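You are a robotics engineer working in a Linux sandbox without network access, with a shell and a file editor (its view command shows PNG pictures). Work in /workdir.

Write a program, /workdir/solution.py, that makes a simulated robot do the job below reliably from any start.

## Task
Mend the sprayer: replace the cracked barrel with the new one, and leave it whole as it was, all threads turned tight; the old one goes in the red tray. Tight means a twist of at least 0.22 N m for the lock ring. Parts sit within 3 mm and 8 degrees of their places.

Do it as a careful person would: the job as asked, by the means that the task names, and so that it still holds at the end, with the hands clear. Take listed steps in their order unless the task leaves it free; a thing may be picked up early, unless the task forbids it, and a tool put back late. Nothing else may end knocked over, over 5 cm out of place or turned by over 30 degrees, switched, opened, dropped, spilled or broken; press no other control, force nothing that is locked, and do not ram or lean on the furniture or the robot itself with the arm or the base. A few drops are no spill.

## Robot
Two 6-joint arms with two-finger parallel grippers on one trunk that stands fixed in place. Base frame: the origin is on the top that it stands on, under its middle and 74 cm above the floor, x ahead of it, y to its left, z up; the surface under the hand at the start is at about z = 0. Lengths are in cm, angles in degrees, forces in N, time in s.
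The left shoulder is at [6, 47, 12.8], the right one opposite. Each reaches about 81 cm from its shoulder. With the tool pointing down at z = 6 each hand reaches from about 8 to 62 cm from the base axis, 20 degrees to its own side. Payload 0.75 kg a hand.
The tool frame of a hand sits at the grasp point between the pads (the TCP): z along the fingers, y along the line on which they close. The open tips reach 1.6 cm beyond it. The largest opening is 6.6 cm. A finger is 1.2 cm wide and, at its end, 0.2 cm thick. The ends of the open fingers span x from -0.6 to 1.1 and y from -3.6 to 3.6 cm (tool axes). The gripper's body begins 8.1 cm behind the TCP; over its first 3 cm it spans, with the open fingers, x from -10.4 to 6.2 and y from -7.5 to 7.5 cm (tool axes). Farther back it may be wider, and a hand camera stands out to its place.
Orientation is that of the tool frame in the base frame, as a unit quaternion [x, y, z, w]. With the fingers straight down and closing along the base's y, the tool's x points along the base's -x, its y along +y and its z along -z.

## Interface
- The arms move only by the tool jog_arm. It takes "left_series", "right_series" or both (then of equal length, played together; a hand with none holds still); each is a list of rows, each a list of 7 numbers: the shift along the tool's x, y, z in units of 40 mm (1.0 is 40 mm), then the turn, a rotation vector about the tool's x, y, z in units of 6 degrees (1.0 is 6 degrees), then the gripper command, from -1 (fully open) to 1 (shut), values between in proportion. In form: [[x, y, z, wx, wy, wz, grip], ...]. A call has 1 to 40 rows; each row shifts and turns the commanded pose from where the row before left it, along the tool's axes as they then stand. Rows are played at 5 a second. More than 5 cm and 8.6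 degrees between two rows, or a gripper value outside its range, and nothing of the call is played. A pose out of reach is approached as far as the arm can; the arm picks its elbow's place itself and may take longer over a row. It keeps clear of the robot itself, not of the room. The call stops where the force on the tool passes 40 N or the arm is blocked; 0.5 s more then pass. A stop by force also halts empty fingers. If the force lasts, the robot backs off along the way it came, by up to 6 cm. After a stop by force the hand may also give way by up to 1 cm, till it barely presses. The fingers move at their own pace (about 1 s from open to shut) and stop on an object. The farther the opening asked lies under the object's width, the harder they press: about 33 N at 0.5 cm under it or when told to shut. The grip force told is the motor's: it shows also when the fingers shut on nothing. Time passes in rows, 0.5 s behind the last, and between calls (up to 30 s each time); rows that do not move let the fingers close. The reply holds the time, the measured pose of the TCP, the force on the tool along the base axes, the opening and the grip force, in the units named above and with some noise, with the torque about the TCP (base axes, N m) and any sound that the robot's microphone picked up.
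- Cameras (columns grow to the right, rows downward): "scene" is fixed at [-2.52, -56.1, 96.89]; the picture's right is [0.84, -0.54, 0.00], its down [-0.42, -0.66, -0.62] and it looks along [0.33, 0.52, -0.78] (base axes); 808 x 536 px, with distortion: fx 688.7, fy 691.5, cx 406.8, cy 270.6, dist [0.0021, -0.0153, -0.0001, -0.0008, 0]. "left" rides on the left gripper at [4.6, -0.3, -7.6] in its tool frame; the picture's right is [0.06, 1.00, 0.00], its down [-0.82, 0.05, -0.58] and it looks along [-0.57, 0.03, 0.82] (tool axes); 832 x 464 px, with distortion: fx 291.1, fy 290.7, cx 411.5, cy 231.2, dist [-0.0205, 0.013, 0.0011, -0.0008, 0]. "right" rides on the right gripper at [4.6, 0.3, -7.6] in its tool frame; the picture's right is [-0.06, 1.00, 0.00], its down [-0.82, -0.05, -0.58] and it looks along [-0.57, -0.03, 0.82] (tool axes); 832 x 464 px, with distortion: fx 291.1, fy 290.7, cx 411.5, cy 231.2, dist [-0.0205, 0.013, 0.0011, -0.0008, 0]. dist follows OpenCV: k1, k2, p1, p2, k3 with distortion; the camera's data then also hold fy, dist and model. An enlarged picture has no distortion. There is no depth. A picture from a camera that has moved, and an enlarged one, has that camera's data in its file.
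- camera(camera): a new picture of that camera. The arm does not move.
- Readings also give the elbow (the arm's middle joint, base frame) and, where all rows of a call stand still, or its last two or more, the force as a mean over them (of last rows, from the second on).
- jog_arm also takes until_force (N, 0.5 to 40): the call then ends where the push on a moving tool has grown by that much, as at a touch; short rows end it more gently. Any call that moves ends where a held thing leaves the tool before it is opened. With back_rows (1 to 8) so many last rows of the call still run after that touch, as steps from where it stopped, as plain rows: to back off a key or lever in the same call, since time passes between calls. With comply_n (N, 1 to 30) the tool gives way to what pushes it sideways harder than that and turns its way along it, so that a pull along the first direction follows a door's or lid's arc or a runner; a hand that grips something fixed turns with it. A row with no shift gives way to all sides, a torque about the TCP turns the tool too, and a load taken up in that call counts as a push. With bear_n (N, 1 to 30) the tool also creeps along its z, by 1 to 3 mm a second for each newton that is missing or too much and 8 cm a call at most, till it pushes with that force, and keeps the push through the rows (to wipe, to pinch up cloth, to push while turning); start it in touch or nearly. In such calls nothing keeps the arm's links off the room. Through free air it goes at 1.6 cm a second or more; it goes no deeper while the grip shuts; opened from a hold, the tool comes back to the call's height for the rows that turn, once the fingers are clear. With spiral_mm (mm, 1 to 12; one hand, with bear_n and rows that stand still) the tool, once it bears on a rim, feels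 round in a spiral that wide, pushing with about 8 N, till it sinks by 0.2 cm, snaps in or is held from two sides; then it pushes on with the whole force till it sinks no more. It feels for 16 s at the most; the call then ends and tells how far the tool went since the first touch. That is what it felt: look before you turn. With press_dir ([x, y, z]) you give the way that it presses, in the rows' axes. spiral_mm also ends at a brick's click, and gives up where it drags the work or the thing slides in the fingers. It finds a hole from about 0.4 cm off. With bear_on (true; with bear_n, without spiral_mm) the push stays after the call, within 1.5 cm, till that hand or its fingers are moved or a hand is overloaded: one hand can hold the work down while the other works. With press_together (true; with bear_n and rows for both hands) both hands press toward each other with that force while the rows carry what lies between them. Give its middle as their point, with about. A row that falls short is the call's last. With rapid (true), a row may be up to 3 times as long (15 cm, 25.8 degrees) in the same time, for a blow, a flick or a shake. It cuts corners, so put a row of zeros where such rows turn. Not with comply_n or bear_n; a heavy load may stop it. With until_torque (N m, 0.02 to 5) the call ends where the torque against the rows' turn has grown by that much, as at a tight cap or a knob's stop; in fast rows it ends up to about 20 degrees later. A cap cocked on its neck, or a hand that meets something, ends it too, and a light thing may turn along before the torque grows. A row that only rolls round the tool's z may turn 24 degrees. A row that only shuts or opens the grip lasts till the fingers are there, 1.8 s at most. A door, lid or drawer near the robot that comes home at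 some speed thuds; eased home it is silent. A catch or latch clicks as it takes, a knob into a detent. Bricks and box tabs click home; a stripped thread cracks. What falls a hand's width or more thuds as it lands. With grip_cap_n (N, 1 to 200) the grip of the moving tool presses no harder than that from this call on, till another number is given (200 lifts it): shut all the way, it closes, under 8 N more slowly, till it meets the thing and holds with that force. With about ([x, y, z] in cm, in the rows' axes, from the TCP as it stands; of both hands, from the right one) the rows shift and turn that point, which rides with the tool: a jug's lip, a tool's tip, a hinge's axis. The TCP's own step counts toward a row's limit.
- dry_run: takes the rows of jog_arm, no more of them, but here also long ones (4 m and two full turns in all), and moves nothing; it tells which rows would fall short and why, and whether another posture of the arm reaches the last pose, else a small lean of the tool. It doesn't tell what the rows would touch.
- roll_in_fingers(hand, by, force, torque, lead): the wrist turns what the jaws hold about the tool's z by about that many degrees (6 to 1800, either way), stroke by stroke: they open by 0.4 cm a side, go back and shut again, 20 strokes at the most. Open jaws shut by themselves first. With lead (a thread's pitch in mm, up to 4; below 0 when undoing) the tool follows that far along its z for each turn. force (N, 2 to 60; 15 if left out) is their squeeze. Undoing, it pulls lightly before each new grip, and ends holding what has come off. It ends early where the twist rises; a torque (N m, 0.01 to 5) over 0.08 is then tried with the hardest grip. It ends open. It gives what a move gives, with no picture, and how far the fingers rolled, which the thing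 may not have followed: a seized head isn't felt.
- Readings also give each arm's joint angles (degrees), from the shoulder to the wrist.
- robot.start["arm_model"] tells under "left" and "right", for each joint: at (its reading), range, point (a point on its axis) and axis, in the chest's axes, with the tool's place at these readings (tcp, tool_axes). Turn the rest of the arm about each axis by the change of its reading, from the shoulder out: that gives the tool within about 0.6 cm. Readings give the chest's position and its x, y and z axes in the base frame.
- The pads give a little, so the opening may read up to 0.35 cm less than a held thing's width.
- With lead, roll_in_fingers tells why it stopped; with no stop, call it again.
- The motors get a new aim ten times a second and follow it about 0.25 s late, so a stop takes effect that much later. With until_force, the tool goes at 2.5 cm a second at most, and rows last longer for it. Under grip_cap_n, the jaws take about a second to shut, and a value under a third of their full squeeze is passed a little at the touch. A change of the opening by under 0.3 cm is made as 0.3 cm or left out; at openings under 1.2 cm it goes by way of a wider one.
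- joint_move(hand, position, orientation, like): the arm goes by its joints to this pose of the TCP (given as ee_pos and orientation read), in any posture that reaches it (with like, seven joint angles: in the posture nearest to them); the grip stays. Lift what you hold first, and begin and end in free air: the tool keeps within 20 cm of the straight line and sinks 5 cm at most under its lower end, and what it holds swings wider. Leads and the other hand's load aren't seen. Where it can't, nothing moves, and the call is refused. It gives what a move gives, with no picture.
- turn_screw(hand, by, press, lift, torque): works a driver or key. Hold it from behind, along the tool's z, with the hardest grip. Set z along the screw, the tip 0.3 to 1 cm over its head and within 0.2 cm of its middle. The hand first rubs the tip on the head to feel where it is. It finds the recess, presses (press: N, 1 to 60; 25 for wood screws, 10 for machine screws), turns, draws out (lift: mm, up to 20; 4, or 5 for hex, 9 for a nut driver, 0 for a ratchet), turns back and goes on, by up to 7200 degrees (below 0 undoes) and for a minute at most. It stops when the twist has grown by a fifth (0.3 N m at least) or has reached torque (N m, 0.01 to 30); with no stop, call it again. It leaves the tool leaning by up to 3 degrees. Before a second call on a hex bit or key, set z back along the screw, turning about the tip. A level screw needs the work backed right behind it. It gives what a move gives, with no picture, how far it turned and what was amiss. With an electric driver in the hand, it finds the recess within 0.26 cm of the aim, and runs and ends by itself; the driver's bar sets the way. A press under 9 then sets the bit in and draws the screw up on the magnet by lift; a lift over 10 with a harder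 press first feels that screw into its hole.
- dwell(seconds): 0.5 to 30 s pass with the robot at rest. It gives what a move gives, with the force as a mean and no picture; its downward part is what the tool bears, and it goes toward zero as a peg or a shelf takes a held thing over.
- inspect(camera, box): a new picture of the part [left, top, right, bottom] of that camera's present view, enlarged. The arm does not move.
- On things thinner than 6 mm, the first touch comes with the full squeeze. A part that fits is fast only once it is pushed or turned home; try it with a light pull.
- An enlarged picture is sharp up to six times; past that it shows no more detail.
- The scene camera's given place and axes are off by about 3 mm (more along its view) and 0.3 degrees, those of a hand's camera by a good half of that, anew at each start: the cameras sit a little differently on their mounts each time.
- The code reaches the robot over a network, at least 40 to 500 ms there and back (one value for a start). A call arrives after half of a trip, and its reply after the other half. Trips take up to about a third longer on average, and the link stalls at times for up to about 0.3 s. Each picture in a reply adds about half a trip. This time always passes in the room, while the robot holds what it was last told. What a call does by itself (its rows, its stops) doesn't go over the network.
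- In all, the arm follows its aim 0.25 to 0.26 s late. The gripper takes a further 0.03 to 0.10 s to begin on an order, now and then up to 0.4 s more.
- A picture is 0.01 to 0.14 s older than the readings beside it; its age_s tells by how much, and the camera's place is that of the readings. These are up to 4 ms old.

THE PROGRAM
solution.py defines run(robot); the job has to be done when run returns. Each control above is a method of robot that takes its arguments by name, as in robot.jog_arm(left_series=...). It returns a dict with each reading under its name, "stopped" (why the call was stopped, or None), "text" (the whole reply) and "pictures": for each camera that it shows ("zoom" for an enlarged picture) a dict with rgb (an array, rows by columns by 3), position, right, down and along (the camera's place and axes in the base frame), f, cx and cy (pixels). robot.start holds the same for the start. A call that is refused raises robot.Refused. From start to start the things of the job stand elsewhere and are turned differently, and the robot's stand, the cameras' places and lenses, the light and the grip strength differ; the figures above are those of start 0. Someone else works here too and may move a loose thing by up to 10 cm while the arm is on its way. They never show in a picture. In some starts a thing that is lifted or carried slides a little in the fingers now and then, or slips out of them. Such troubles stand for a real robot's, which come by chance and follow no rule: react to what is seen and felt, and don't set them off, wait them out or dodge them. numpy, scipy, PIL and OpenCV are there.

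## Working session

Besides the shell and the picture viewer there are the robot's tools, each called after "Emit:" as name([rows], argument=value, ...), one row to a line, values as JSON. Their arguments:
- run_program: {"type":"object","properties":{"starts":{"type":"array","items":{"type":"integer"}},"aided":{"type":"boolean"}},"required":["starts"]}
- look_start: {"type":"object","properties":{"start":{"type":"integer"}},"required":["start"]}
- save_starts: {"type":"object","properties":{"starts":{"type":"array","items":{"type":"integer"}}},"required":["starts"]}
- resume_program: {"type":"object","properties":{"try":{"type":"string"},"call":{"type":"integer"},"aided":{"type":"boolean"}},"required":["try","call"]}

Start 0 reads:
time: 0.0
left_ee_pos: [28.55, 20.92, 32.32]
left_orientation: [0.001, 1.0, 0.006, -0.004]
left_contact_force: [-0.7, 0.0, 0.2]
left_moment: [0.0, 0.03, 0.0]
left_grip_width: 6.59
left_gripper_force: 0.0
left_joint angles: [49.2, 0.7, 0.0, 70.7, 0.0, 109.4, 49.0]
left_elbow: [10.1, 42.21, 42.68]
right_ee_pos: [30.09, -47.04, 32.55]
right_orientation: [-0.001, 1.0, -0.001, -0.005]
right_contact_force: [0.5, -0.5, -0.4]
right_moment: [0.01, 0.03, -0.02]
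right_grip_width: 6.59
right_gripper_force: 0.0
right_joint angles: [0.0, -19.1, 0.0, 90.8, -0.1, 108.9, -0.1]
right_elbow: [1.8, -46.99, 43.1]
chest position: [-0.01, -0.01, 12.82]
chest axes: [[1.0, 0.0, 0.0], [0.0, 1.0, 0.0], [0.0, 0.0, 1.0]]
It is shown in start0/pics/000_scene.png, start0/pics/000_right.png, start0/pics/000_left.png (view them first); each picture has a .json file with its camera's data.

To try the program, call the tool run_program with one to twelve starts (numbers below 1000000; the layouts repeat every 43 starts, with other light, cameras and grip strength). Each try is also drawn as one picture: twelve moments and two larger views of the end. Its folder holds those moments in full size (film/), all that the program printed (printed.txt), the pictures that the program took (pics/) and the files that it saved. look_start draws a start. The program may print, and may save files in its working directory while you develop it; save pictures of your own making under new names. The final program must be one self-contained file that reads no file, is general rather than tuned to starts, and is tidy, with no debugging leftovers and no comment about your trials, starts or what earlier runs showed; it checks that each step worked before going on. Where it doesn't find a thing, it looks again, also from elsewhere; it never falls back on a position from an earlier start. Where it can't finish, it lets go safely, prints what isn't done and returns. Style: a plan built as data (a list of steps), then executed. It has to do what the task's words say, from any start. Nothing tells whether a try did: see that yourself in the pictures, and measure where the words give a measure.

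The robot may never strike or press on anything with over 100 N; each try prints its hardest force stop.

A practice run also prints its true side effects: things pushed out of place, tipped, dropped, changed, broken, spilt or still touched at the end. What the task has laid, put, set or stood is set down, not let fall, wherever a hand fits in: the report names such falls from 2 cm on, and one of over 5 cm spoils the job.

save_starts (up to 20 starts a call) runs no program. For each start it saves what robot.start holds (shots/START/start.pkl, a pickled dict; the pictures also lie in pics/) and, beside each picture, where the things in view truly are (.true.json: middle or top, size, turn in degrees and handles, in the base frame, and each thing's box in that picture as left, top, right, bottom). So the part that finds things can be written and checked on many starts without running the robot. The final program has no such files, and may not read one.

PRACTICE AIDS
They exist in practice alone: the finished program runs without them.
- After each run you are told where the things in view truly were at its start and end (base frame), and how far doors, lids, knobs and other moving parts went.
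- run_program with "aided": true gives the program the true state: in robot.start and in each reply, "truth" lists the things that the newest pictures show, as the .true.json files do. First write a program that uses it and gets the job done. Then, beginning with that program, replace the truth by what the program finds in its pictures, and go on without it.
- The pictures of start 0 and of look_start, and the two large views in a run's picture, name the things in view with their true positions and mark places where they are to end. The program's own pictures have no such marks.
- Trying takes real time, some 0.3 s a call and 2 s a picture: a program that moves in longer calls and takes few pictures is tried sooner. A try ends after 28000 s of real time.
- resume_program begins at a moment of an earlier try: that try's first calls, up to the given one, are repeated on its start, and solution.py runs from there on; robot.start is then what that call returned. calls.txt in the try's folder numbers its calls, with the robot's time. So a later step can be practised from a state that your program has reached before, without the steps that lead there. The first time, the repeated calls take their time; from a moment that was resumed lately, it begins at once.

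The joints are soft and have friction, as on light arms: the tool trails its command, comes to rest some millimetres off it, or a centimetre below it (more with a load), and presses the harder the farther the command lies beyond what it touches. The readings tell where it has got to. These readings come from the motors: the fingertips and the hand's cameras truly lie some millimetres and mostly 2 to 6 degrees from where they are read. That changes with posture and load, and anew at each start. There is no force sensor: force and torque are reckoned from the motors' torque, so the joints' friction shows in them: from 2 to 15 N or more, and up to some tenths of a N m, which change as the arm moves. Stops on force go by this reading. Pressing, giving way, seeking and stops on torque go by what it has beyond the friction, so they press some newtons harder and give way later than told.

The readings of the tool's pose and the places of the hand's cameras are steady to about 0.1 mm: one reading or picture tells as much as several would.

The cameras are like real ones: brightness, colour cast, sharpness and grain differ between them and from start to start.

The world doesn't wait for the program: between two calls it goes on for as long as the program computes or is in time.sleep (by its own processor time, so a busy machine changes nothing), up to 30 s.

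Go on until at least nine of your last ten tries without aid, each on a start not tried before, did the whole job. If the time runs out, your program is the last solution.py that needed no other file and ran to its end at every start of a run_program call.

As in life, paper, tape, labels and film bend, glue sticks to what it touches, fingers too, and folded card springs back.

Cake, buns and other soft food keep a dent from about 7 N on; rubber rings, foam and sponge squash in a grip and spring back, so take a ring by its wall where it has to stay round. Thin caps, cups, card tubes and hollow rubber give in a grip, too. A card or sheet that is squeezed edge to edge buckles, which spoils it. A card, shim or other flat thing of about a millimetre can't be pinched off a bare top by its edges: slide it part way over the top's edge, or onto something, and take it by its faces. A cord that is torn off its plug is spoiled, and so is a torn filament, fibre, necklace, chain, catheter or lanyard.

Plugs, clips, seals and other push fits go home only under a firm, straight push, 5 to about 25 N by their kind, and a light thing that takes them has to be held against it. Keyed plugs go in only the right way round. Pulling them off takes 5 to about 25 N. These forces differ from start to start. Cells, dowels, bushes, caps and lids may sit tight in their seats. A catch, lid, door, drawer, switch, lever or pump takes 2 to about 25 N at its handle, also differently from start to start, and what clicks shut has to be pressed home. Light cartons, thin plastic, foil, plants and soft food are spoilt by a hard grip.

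```bash
cd /workdir; ls -laR . | head -50; for f in start0/pics/*.json; do echo $f; cat $f; echo; done; nproc; free -g; python3 -c "import cv2, scipy, numpy; print(cv2.__version__, scipy.__version__, numpy.__version__)"; python3 --version
```

```text
.:
total 16
drwxr-xr-x  4 agent agent 4096 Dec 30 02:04 .
drwxr-xr-x 22 root  root  4096 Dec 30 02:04 ..
drwxr-xr-x  2 agent agent 4096 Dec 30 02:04 pics
drwxr-xr-x  3 agent agent 4096 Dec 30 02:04 start0

./pics:
total 8
drwxr-xr-x 2 agent agent 4096 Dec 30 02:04 .
drwxr-xr-x 4 agent agent 4096 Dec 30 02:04 ..

./start0:
total 12
drwxr-xr-x 3 agent agent 4096 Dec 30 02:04 .
drwxr-xr-x 4 agent agent 4096 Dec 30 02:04 ..
drwxr-xr-x 2 agent agent 4096 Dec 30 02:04 pics

./start0/pics:
total 1536
drwxr-xr-x 2 agent agent   4096 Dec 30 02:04 .
drwxr-xr-x 3 agent agent   4096 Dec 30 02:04 ..
-rw-r--r-- 1 agent agent    273 Jan  1  1970 000_left.json
-rw-r--r-- 1 agent agent 434881 Jan  1  1970 000_left.png
-rw-r--r-- 1 agent agent    275 Jan  1  1970 000_right.json
-rw-r--r-- 1 agent agent 537723 Jan  1  1970 000_right.png
-rw-r--r-- 1 agent agent    274 Jan  1  1970 000_scene.json
-rw-r--r-- 1 agent agent 569977 Jan  1  1970 000_scene.png
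start0/pics/000_left.json
{"position": [24.04, 20.54, 39.92], "right": [-0.0575, 0.9982, 0.0127], "down": [0.8212, 0.0401, 0.5691], "along": [0.5676, 0.0432, -0.8221], "f": 291.1, "cx": 411.5, "cy": 231.2, "fy": 290.7, "dist": [-0.0205, 0.013, 0.0011, -0.0008, 0], "model": "radial", "age_s": 0.113}
start0/pics/000_right.json
{"position": [25.53, -46.71, 40.24], "right": [0.0592, 0.9982, -0.0018], "down": [0.822, -0.0477, 0.5675], "along": [0.5664, -0.0351, -0.8233], "f": 291.1, "cx": 411.5, "cy": 231.2, "fy": 290.7, "dist": [-0.0205, 0.013, 0.0011, -0.0008, 0], "model": "radial", "age_s": 0.139}
start0/pics/000_scene.json
{"position": [-2.52, -56.1, 96.89], "right": [0.8422, -0.5392, 0.0], "down": [-0.423, -0.6608, -0.6199], "along": [0.3342, 0.5221, -0.7846], "f": 688.7, "cx": 406.8, "cy": 270.6, "fy": 691.5, "dist": [0.0021, -0.0153, -0.0001, -0.0008, 0], "model": "radial", "age_s": 0.129}
2
               total        used        free      shared  buff/cache   available
Mem:               3           0           3           0           0           3
Swap:              0           0           0
4.12.0 1.16.1 2.3.5
Python 3.13.15
```

View /workdir/start0/pics/000_scene.png

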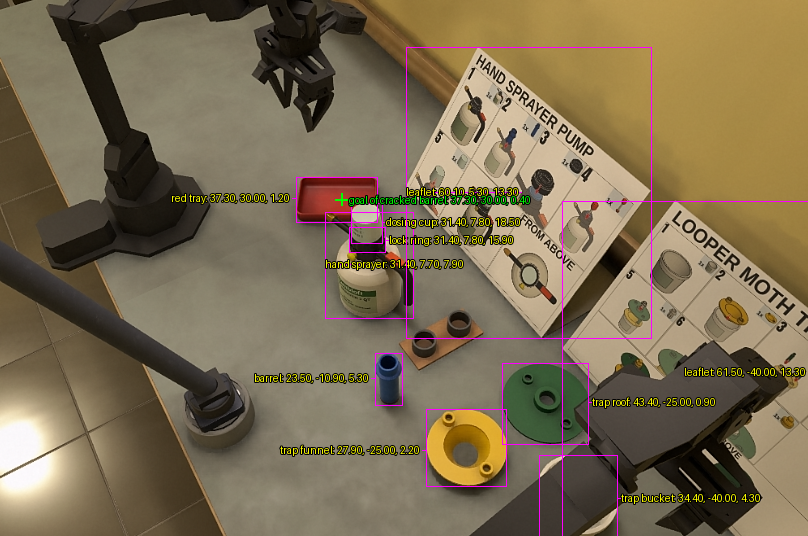

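View /workdir/start0/pics/000_right.png

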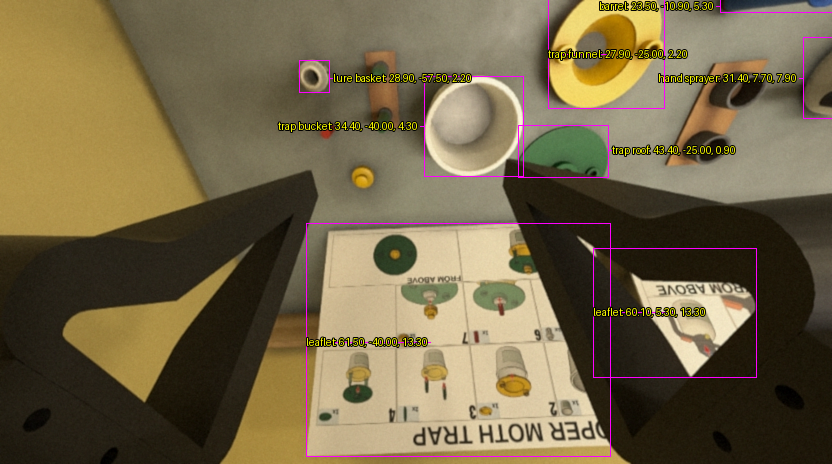

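View /workdir/start0/pics/000_left.png

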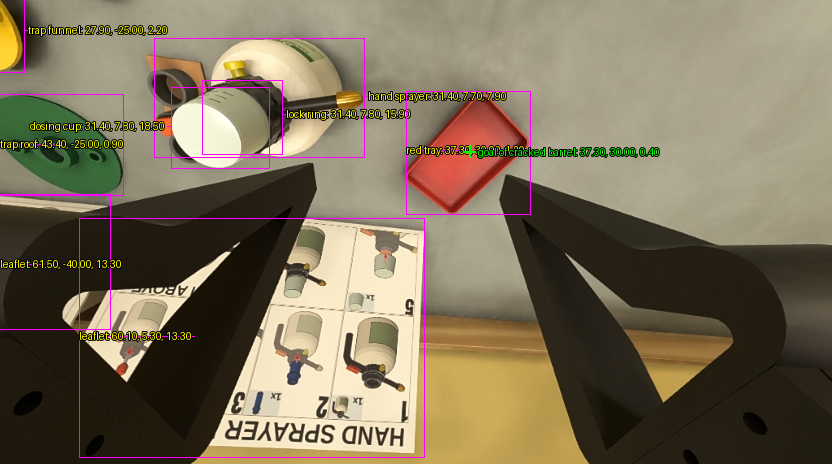

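Emit:
save_starts(starts=[0,1,2,3,4,5,6,7,8,9,10,11,12,13,14,15,16,17,18,19])

```text
shots/0: start.pkl, pics/000_scene.true.json, pics/000_right.true.json, pics/000_left.true.json
shots/1: start.pkl, pics/000_scene.true.json, pics/000_right.true.json, pics/000_left.true.json
shots/2: start.pkl, pics/000_scene.true.json, pics/000_right.true.json, pics/000_left.true.json
shots/3: start.pkl, pics/000_scene.true.json, pics/000_right.true.json, pics/000_left.true.json
shots/4: start.pkl, pics/000_scene.true.json, pics/000_right.true.json, pics/000_left.true.json
shots/5: start.pkl, pics/000_scene.true.json, pics/000_right.true.json, pics/000_left.true.json
shots/6: start.pkl, pics/000_scene.true.json, pics/000_right.true.json, pics/000_left.true.json
shots/7: start.pkl, pics/000_scene.true.json, pics/000_right.true.json, pics/000_left.true.json
shots/8: start.pkl, pics/000_scene.true.json, pics/000_right.true.json, pics/000_left.true.json
shots/9: start.pkl, pics/000_scene.true.json, pics/000_right.true.json, pics/000_left.true.json
shots/10: start.pkl, pics/000_scene.true.json, pics/000_right.true.json, pics/000_left.true.json
shots/11: start.pkl, pics/000_scene.true.json, pics/000_right.true.json, pics/000_left.true.json
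shots/12: start.pkl, pics/000_scene.true.json, pics/000_right.true.json, pics/000_left.true.json
shots/13: start.pkl, pics/000_scene.true.json, pics/000_right.true.json, pics/000_left.true.json
shots/14: start.pkl, pics/000_scene.true.json, pics/000_right.true.json, pics/000_left.true.json
shots/15: start.pkl, pics/000_scene.true.json, pics/000_right.true.json, pics/000_left.true.json
shots/16: start.pkl, pics/000_scene.true.json, pics/000_right.true.json, pics/000_left.true.json
shots/17: start.pkl, pics/000_scene.true.json, pics/000_right.true.json, pics/000_left.true.json
shots/18: start.pkl, pics/000_scene.true.json, pics/000_right.true.json, pics/000_left.true.json
shots/19: start.pkl, pics/000_scene.true.json, pics/000_right.true.json, pics/000_left.true.json
```

```bash
cd /workdir; cat > solution.py <<'EOF'
import numpy as np
from PIL import Image
def run(robot):
    s = robot.start
    print(s.keys())
    for k,v in s.items():
        if k not in ('pictures',): print(k, v)
    for k,v in s['pictures'].items():
        print(k, {a:(b if a!='rgb' else b.shape) for a,b in v.items()})
    for box in ([400,40,660,340],[420,50,560,190],[500,120,650,260],[410,130,540,260],[470,220,600,340],[310,190,430,330],[360,290,490,410],[330,195,410,265]):
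        r = robot.inspect(camera='scene', box=box)
        print(r['text'])
        print({a:(b if a!='rgb' else b.shape) for a,b in r['pictures']['zoom'].items()})
    r = robot.inspect(camera='left', box=[140,30,380,180])
    print(r['text'])
EOF
```

```text
(no output)
```

Emit:
run_program(starts=[0], aided=true)

```text
start 0: the program ran to its end; ended at 7 s after 9 calls; force stops 0; side effects: none; picture: runs/002_start0/film.png
truly, at the start (base frame, cm): hand sprayer middle [31.4, 7.7, 7.9], turned -76.0 degrees; barrel middle [23.5, -10.9, 5.3], turned 38.0 degrees; dosing cup middle [31.4, 7.8, 18.5], turned -76.0 degrees; lock ring middle [31.4, 7.8, 15.9], turned -76.0 degrees; scrap top [37.3, 30.0, 0.4], turned -123.0 degrees; trap bucket middle [34.4, -40.0, 4.3], turned -90.0 degrees; lure basket middle [28.9, -57.5, 2.2], turned -90.0 degrees; red tray middle [37.3, 30.0, 1.2], turned -123.0 degrees; trap funnel middle [27.9, -25.0, 2.2], turned -90.0 degrees; leaflet middle [61.5, -40.0, 13.3], turned -90.0 degrees; trap roof middle [43.4, -25.0, 0.9], turned -90.0 degrees; leaflet middle [60.1, 5.3, 13.3], turned -91.0 degrees
truly, at the end (base frame, cm): hand sprayer middle [31.4, 7.7, 7.9], turned -76.0 degrees; barrel middle [23.5, -10.9, 5.3], turned 38.0 degrees; dosing cup middle [31.4, 7.8, 18.5], turned -76.0 degrees; lock ring middle [31.4, 7.8, 15.9], turned -76.0 degrees; scrap top [37.3, 30.0, 0.4], turned -123.0 degrees; trap bucket middle [34.4, -40.0, 4.3], turned -90.0 degrees; lure basket middle [28.9, -57.5, 2.2], turned -90.0 degrees; red tray middle [37.3, 30.0, 1.2], turned -123.0 degrees; trap funnel middle [27.9, -25.0, 2.2], turned -90.0 degrees; leaflet middle [61.5, -40.0, 13.3], turned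 -90.0 degrees; trap roof middle [43.4, -25.0, 0.9], turned -90.0 degrees; leaflet middle [60.1, 5.3, 13.3], turned -91.0 degrees
0.113, 'rgb': (464, 832, 3)}
1.80 times; it has an f, cx and cy of its own
{'position': array([ -2.52, -56.1 ,  96.89]), 'right': array([ 0.8422, -0.5392,  0.    ]), 'down': array([-0.423 , -0.6608, -0.6199]), 'along': array([ 0.3342,  0.5221, -0.7846]), 'f': 1240.6, 'cx': 181.7, 'cy': 414.0, 'age_s': 0.128, 'rgb': (539, 808, 3)}
3.86 times; it has an f, cx and cy of its own
{'position': array([ -2.52, -56.1 ,  96.89]), 'right': array([ 0.8422, -0.5392,  0.    ]), 'down': array([-0.423 , -0.6608, -0.6199]), 'along': array([ 0.3342,  0.5221, -0.7846]), 'f': 2660.1, 'cx': 82.3, 'cy': 848.6, 'age_s': 0.118, 'rgb': (539, 808, 3)}
3.86 times; it has an f, cx and cy of its own
{'position': array([ -2.52, -56.1 ,  96.89]), 'right': array([ 0.8422, -0.5392,  0.    ]), 'down': array([-0.423 , -0.6608, -0.6199]), 'along': array([ 0.3342,  0.5221, -0.7846]), 'f': 2658.5, 'cx': -245.9, 'cy': 579.3, 'age_s': 0.112, 'rgb': (539, 808, 3)}
4.16 times; it has an f, cx and cy of its own
{'position': array([ -2.52, -56.1 ,  96.89]), 'right': array([ 0.8422, -0.5392,  0.    ]), 'down': array([-0.423 , -0.6608, -0.6199]), 'along': array([ 0.3342,  0.5221, -0.7846]), 'f': 2865.0, 'cx': 120.1, 'cy': 582.4, 'age_s': 0.141, 'rgb': (539, 808, 3)}
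4.50 times; it has an f, cx and cy of its own
{'position': array([ -2.52, -56.1 ,  96.89]), 'right': array([ 0.8422, -0.5392,  0.    ]), 'down': array([-0.423 , -0.6608, -0.6199]), 'along': array([ 0.3342,  0.5221, -0.7846]), 'f': 3102.0, 'cx': -173.8, 'cy': 227.1, 'age_s': 0.114, 'rgb': (539, 808, 3)}
3.86 times; it has an f, cx and cy of its own
{'position': array([ -2.52, -56.1 ,  96.89]), 'right': array([ 0.8422, -0.5392,  0.    ]), 'down': array([-0.423 , -0.6608, -0.6199]), 'along': array([ 0.3342,  0.5221, -0.7846]), 'f': 2660.1, 'cx': 545.9, 'cy': 310.0, 'age_s': 0.141, 'rgb': (539, 808, 3)}
4.50 times; it has an f, cx and cy of its own
{'position': array([ -2.52, -56.1 ,  96.89]), 'right': array([ 0.8422, -0.5392,  0.    ]), 'down': array([-0.423 , -0.6608, -0.6199]), 'along': array([ 0.3342,  0.5221, -0.7846]), 'f': 3102.0, 'cx': 321.7, 'cy': -87.0, 'age_s': 0.121, 'rgb': (539, 808, 3)}
7.72 times; it has an f, cx and cy of its own
{'position': array([ -2.52, -56.1 ,  96.89]), 'right': array([ 0.8422, -0.5392,  0.    ]), 'down': array([-0.423 , -0.6608, -0.6199]), 'along': array([ 0.3342,  0.5221, -0.7846]), 'f': 5320.2, 'cx': 688.0, 'cy': 581.8, 'age_s': 0.128, 'rgb': (539, 808, 3)}
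3.03 times; it has an f, cx and cy of its own
```

```bash
cd /workdir; ls -R runs/002_start0; cat runs/002_start0/printed.txt | head -60; cat runs/002_start0/calls.txt; cat shots/0/pics/000_scene.true.json
```

```text
runs/002_start0:
calls.txt
film
film.png
pics
printed.txt
solution.py

runs/002_start0/film:
00_0s.png
01_0s.png
02_0s.png
03_5s.png
04_5s.png
05_5s.png
06_5s.png
07_5s.png
08_5s.png
09_7s.png
10_7s.png
11_7s.png

runs/002_start0/pics:
000_left.json
000_left.png
000_right.json
000_right.png
000_scene.json
000_scene.png
001_zoom.json
001_zoom.png
002_zoom.json
002_zoom.png
003_zoom.json
003_zoom.png
004_zoom.json
004_zoom.png
005_zoom.json
005_zoom.png
006_zoom.json
006_zoom.png
007_zoom.json
007_zoom.png
009_zoom.json
009_zoom.png
010_zoom.json
010_zoom.png
dict_keys(['stopped', 'text', 'time', 'left_ee_pos', 'left_orientation', 'left_contact_force', 'left_moment', 'left_grip_width', 'left_gripper_force', 'left_joint angles', 'left_elbow', 'right_ee_pos', 'right_orientation', 'right_contact_force', 'right_moment', 'right_grip_width', 'right_gripper_force', 'right_joint angles', 'right_elbow', 'chest position', 'chest axes', 'truth', 'pictures', 'arm_model'])
stopped None
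text time: 0.0
left_ee_pos: [28.55, 20.92, 32.32]
left_orientation: [0.001, 1.0, 0.006, -0.004]
left_contact_force: [-0.7, 0.0, 0.2]
left_moment: [0.0, 0.03, 0.0]
left_grip_width: 6.59
left_gripper_force: 0.0
left_joint angles: [49.2, 0.7, 0.0, 70.7, 0.0, 109.4, 49.0]
left_elbow: [10.1, 42.21, 42.68]
right_ee_pos: [30.09, -47.04, 32.55]
right_orientation: [-0.001, 1.0, -0.001, -0.005]
right_contact_force: [0.5, -0.5, -0.4]
right_moment: [0.01, 0.03, -0.02]
right_grip_width: 6.59
right_gripper_force: 0.0
right_joint angles: [0.0, -19.1, 0.0, 90.8, -0.1, 108.9, -0.1]
right_elbow: [1.8, -46.99, 43.1]
chest position: [-0.01, -0.01, 12.82]
chest axes: [[1.0, 0.0, 0.0], [0.0, 1.0, 0.0], [0.0, 0.0, 1.0]]
time 0.0
left_ee_pos [28.55, 20.92, 32.32]
left_orientation [0.001, 1.0, 0.006, -0.004]
left_contact_force [-0.7, 0.0, 0.2]
left_moment [0.0, 0.03, 0.0]
left_grip_width 6.59
left_gripper_force 0.0
left_joint angles [49.2, 0.7, 0.0, 70.7, 0.0, 109.4, 49.0]
left_elbow [10.1, 42.21, 42.68]
right_ee_pos [30.09, -47.04, 32.55]
right_orientation [-0.001, 1.0, -0.001, -0.005]
right_contact_force [0.5, -0.5, -0.4]
right_moment [0.01, 0.03, -0.02]
right_grip_width 6.59
right_gripper_force 0.0
right_joint angles [0.0, -19.1, 0.0, 90.8, -0.1, 108.9, -0.1]
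right_elbow [1.8, -46.99, 43.1]
chest position [-0.01, -0.01, 12.82]
chest axes [[1.0, 0.0, 0.0], [0.0, 1.0, 0.0], [0.0, 0.0, 1.0]]
truth [{'name': 'hand sprayer', 'centre': [31.4, 7.7, 7.9], 'size': [19.7, 10.6, 15.8], 'yaw': -76.0, 'tilt': 0, 'foot_top_z': [0.0, 15.8]}, {'name': 'barrel', 'centre': [23.5, -10.9, 5.3], 'size': [3.9, 3.9, 10.6], 'yaw': 38.0, 'tilt': 0, 'foot_top_z': [0.0, 10.6]}, {'name': 'dosing cup', 'centre': [31.4, 7.8, 18.5], 'size': [5.0, 5.0, 4.1], 'yaw': -76.0, 'tilt': 0, 'foot_top_z': [16.5, 20.6]}, {'name': 'lock ring', 'centre': [31.4, 7.8, 15.9], 'size': [5.5, 5.5, 2.6], 'yaw': -76.0, 'tilt': 0, 'foot_top_z': [14.6, 17.2]}, {'name': 'scrap', 'top': [37.3, 30.0, 0.4], 'size': [9.4, 14.4], 'yaw': -123.0}, {'name': 'trap bucket', 'centre': [34.4, -40.0, 4.3], 'size': [10.5, 10.5, 8.5], 'yaw': -90.0, 'tilt': 0, 'foot_top_z': [0.0, 8.5]}, {'name': 'lure basket', 'centre': [28.9, -57.5, 2.2], 'size': [3.2, 3.2, 4.3], 'yaw': -90.0, 'tilt': 0, 'foot_top_z': [0.0, 4.3]}, {'name': 'red tray', 'centre': [37.3, 30.0, 1.2], 'size': [10.0, 15.0, 2.4], 'yaw': -123.0, 'tilt': 0, 'foot_top_z': [0.0, 2.4]}, {'name': 'trap funnel', 'centre': [27.9, -25.0, 2.2], 'size': [11.6, 11.6, 4.3], 'yaw': -90.0, 'tilt': 0, 'foot_top_z': [0.0, 4.3]}, {'name': 'leaflet', 'centre': [61.5, -40.0, 13.3], 'size': [42.0, 19.3, 26.5], 'yaw': -90.0, 'tilt': 0, 'foot_top_z': [0.0, 26.5]}, {'name': 'trap roof', 'centre': [43.4, -25.0, 0.9], 'size': [13.6, 13.6, 1.7], 'yaw': -90.0, 'tilt': 0, 'foot_top_z': [0.0, 1.7]}, {'name': 'leaflet', 'centre': [60.1, 5.3, 13.3], 'size': [42.0, 19.3, 26.5], 'yaw': -91.0, 'tilt': 0, 'foot_top_z': [0.0, 26.5]}]
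arm_model {'left': {'at': [49.18, 0.72, 0.01, 70.68, -0.04, 109.44, 49.03], 'range': [[-175.0, 175.0], [-104.0, 70.0], [0.0, 0.0], [2.0, 178.0], [-175.0, 175.0], [-105.0, 126.0], [-175.0, 175.0]], 'point': [[6.0, 47.0, -4.8], [6.0, 47.0, 0.0], [6.0, 47.0, 0.0], [10.14, 42.21, 29.93], [22.53, 27.87, 36.31], [28.73, 20.69, 39.5], [28.63, 20.81, 29.02]], 'axis': [[0.0, 0.0, -1.0], [0.7567, 0.6537, 0.0], [0.0, 0.0, 0.0], [0.7567, 0.6537, 0.0], [-0.6196, 0.7172, -0.319], [0.7566, 0.6539, 0.0007], [0.0091, -0.0116, 0.9999]], 'slides': [False, False, False, False, False, False, False], 'tcp': [28.55, 20.92, 19.52], 'tool_axes': [[-1.0, 0.0015, 0.0083], [0.0016, 0.9999, 0.0116], [-0.0083, 0.0116, -0.9999]]}, 'right': {'at': [0.04, -19.12, 0.0, 90.85, -0.11, 108.89, -0.15], 'range': [[-175.0, 175.0], [-104.0, 70.0], [0.0, 0.0], [2.0, 178.0], [-175.0, 175.0], [-105.0, 126.0], [-175.0, 175.0]], 'point': [[6.0, -47.0, -4.8], [6.0, -47.0, 0.0], [6.0, -47.0, 0.0], [1.8, -47.0, 30.3], [20.79, -46.99, 36.57], [30.29, -46.98, 39.71], [30.17, -47.0, 29.23]], 'axis': [[0.0, 0.0, 1.0], [-0.0007, 1.0, 0.0], [0.0, 0.0, 0.0], [-0.0007, 1.0, 0.0], [0.9496, 0.0006, 0.3136], [-0.0001, 1.0, -0.0019], [-0.0107, -0.0019, -0.9999]], 'slides': [False, False, False, False, False, False, False], 'tcp': [30.08, -47.02, 19.73], 'tool_axes': [[-0.9999, -0.0018, 0.0099], [-0.0019, 1.0, -0.0019], [-0.0099, -0.0019, -0.9999]]}}
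scene {'position': array([ -2.52, -56.1 ,  96.89]), 'right': array([ 0.8422, -0.5392,  0.    ]), 'down': array([-0.423 , -0.6608, -0.6199]), 'along': array([ 0.3342,  0.5221, -0.7846]), 'f': 688.7, 'cx': 406.8, 'cy': 270.6, 'fy': 691.5, 'dist': array([ 0.0021, -0.0153, -0.0001, -0.0008,  0.    ]), 'model': 'radial', 'age_s': 0.129, 'rgb': (536, 808, 3)}
right {'position': array([ 25.53, -46.71,  40.24]), 'right': array([ 0.0592,  0.9982, -0.0018]), 'down': array([ 0.822 , -0.0477,  0.5675]), 'along': array([ 0.5664, -0.0351, -0.8233]), 'f': 291.1, 'cx': 411.5, 'cy': 231.2, 'fy': 290.7, 'dist': array([-0.0205,  0.013 ,  0.0011, -0.0008,  0.    ]), 'model': 'radial', 'age_s': 0.139, 'rgb': (464, 832, 3)}
left {'position': array([24.04, 20.54, 39.92]), 'right': array([-0.0575,  0.9982,  0.0127]), 'down': array([0.8212, 0.0401, 0.5691]), 'along': array([ 0.5676,  0.0432, -0.8221]), 'f': 291.1, 'cx': 411.5, 'cy': 231.2, 'fy': 290.7, 'dist': array([-0.0205,  0.013 ,  0.0011, -0.0008,  0.    ]), 'model': 'radial', 'age_s': 0.113, 'rgb': (464, 832, 3)}
1.80 times; it has an f, cx and cy of its own
{'position': array([ -2.52, -56.1 ,  96.89]), 'right': array([ 0.8422, -0.5392,  0.    ]), 'down': array([-0.423 , -0.6608, -0.6199]), 'along': array([ 0.3342,  0.5221, -0.7846]), 'f': 1240.6, 'cx': 181.7, 'cy': 414.0, 'age_s': 0.128, 'rgb': (539, 808, 3)}
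3.86 times; it has an f, cx and cy of its own
{'position': array([ -2.52, -56.1 ,  96.89]), 'right': array([ 0.8422, -0.5392,  0.    ]), 'down': array([-0.423 , -0.6608, -0.6199]), 'along': array([ 0.3342,  0.5221, -0.7846]), 'f': 2660.1, 'cx': 82.3, 'cy': 848.6, 'age_s': 0.118, 'rgb': (539, 808, 3)}
3.86 times; it has an f, cx and cy of its own
{'position': array([ -2.52, -56.1 ,  96.89]), 'right': array([ 0.8422, -0.5392,  0.    ]), 'down': array([-0.423 , -0.6608, -0.6199]), 'along': array([ 0.3342,  0.5221, -0.7846]), 'f': 2658.5, 'cx': -245.9, 'cy': 579.3, 'age_s': 0.112, 'rgb': (539, 808, 3)}
4.16 times; it has an f, cx and cy of its own
{'position': array([ -2.52, -56.1 ,  96.89]), 'right': array([ 0.8422, -0.5392,  0.    ]), 'down': array([-0.423 , -0.6608, -0.6199]), 'along': array([ 0.3342,  0.5221, -0.7846]), 'f': 2865.0, 'cx': 120.1, 'cy': 582.4, 'age_s': 0.141, 'rgb': (539, 808, 3)}
4.50 times; it has an f, cx and cy of its own
{'position': array([ -2.52, -56.1 ,  96.89]), 'right': array([ 0.8422, -0.5392,  0.    ]), 'down': array([-0.423 , -0.6608, -0.6199]), 'along': array([ 0.3342,  0.5221, -0.7846]), 'f': 3102.0, 'cx': -173.8, 'cy': 227.1, 'age_s': 0.114, 'rgb': (539, 808, 3)}
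3.86 times; it has an f, cx and cy of its own
{'position': array([ -2.52, -56.1 ,  96.89]), 'right': array([ 0.8422, -0.5392,  0.    ]), 'down': array([-0.423 , -0.6608, -0.6199]), 'along': array([ 0.3342,  0.5221, -0.7846]), 'f': 2660.1, 'cx': 545.9, 'cy': 310.0, 'age_s': 0.141, 'rgb': (539, 808, 3)}
4.50 times; it has an f, cx and cy of its own
{'position': array([ -2.52, -56.1 ,  96.89]), 'right': array([ 0.8422, -0.5392,  0.    ]), 'down': array([-0.423 , -0.6608, -0.6199]), 'along': array([ 0.3342,  0.5221, -0.7846]), 'f': 3102.0, 'cx': 321.7, 'cy': -87.0, 'age_s': 0.121, 'rgb': (539, 808, 3)}
7.72 times; it has an f, cx and cy of its own
1 0.3 s inspect
2 1.1 s inspect
3 1.8 s inspect
4 2.7 s inspect
5 3.5 s inspect
6 4.3 s inspect
7 5.1 s inspect
8 5.8 s inspect
9 6.5 s inspect
{"time_s": 0.0, "things": [{"name": "hand sprayer", "centre": [31.4, 7.7, 7.9], "size": [19.7, 10.6, 15.8], "yaw": -76.0, "tilt": 0, "foot_top_z": [0.0, 15.8], "box": [325, 212, 413, 318]}, {"name": "barrel", "centre": [23.5, -10.9, 5.3], "size": [3.9, 3.9, 10.6], "yaw": 38.0, "tilt": 0, "foot_top_z": [0.0, 10.6], "box": [375, 353, 402, 405]}, {"name": "dosing cup", "centre": [31.4, 7.8, 18.5], "size": [5.0, 5.0, 4.1], "yaw": -76.0, "tilt": 0, "foot_top_z": [16.5, 20.6], "box": [351, 203, 382, 243]}, {"name": "lock ring", "centre": [31.4, 7.8, 15.9], "size": [5.5, 5.5, 2.6], "yaw": -76.0, "tilt": 0, "foot_top_z": [14.6, 17.2], "box": [349, 227, 385, 252]}, {"name": "scrap", "top": [37.3, 30.0, 0.4], "size": [9.4, 14.4], "yaw": -123.0}, {"name": "trap bucket", "centre": [34.4, -40.0, 4.3], "size": [10.5, 10.5, 8.5], "yaw": -90.0, "tilt": 0, "foot_top_z": [0.0, 8.5], "box": [539, 455, 617, 544]}, {"name": "lure basket", "centre": [28.9, -57.5, 2.2], "size": [3.2, 3.2, 4.3], "yaw": -90.0, "tilt":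 0, "foot_top_z": [0.0, 4.3]}, {"name": "red tray", "centre": [37.3, 30.0, 1.2], "size": [10.0, 15.0, 2.4], "yaw": -123.0, "tilt": 0, "foot_top_z": [0.0, 2.4], "box": [296, 177, 377, 222]}, {"name": "trap funnel", "centre": [27.9, -25.0, 2.2], "size": [11.6, 11.6, 4.3], "yaw": -90.0, "tilt": 0, "foot_top_z": [0.0, 4.3], "box": [426, 409, 506, 486]}, {"name": "leaflet", "centre": [61.5, -40.0, 13.3], "size": [42.0, 19.3, 26.5], "yaw": -90.0, "tilt": 0, "foot_top_z": [0.0, 26.5], "box": [562, 201, 814, 544]}, {"name": "trap roof", "centre": [43.4, -25.0, 0.9], "size": [13.6, 13.6, 1.7], "yaw": -90.0, "tilt": 0, "foot_top_z": [0.0, 1.7], "box": [502, 363, 588, 444]}, {"name": "leaflet", "centre": [60.1, 5.3, 13.3], "size": [42.0, 19.3, 26.5], "yaw": -91.0, "tilt": 0, "foot_top_z": [0.0, 26.5], "box": [406, 47, 651, 338]}]}
```

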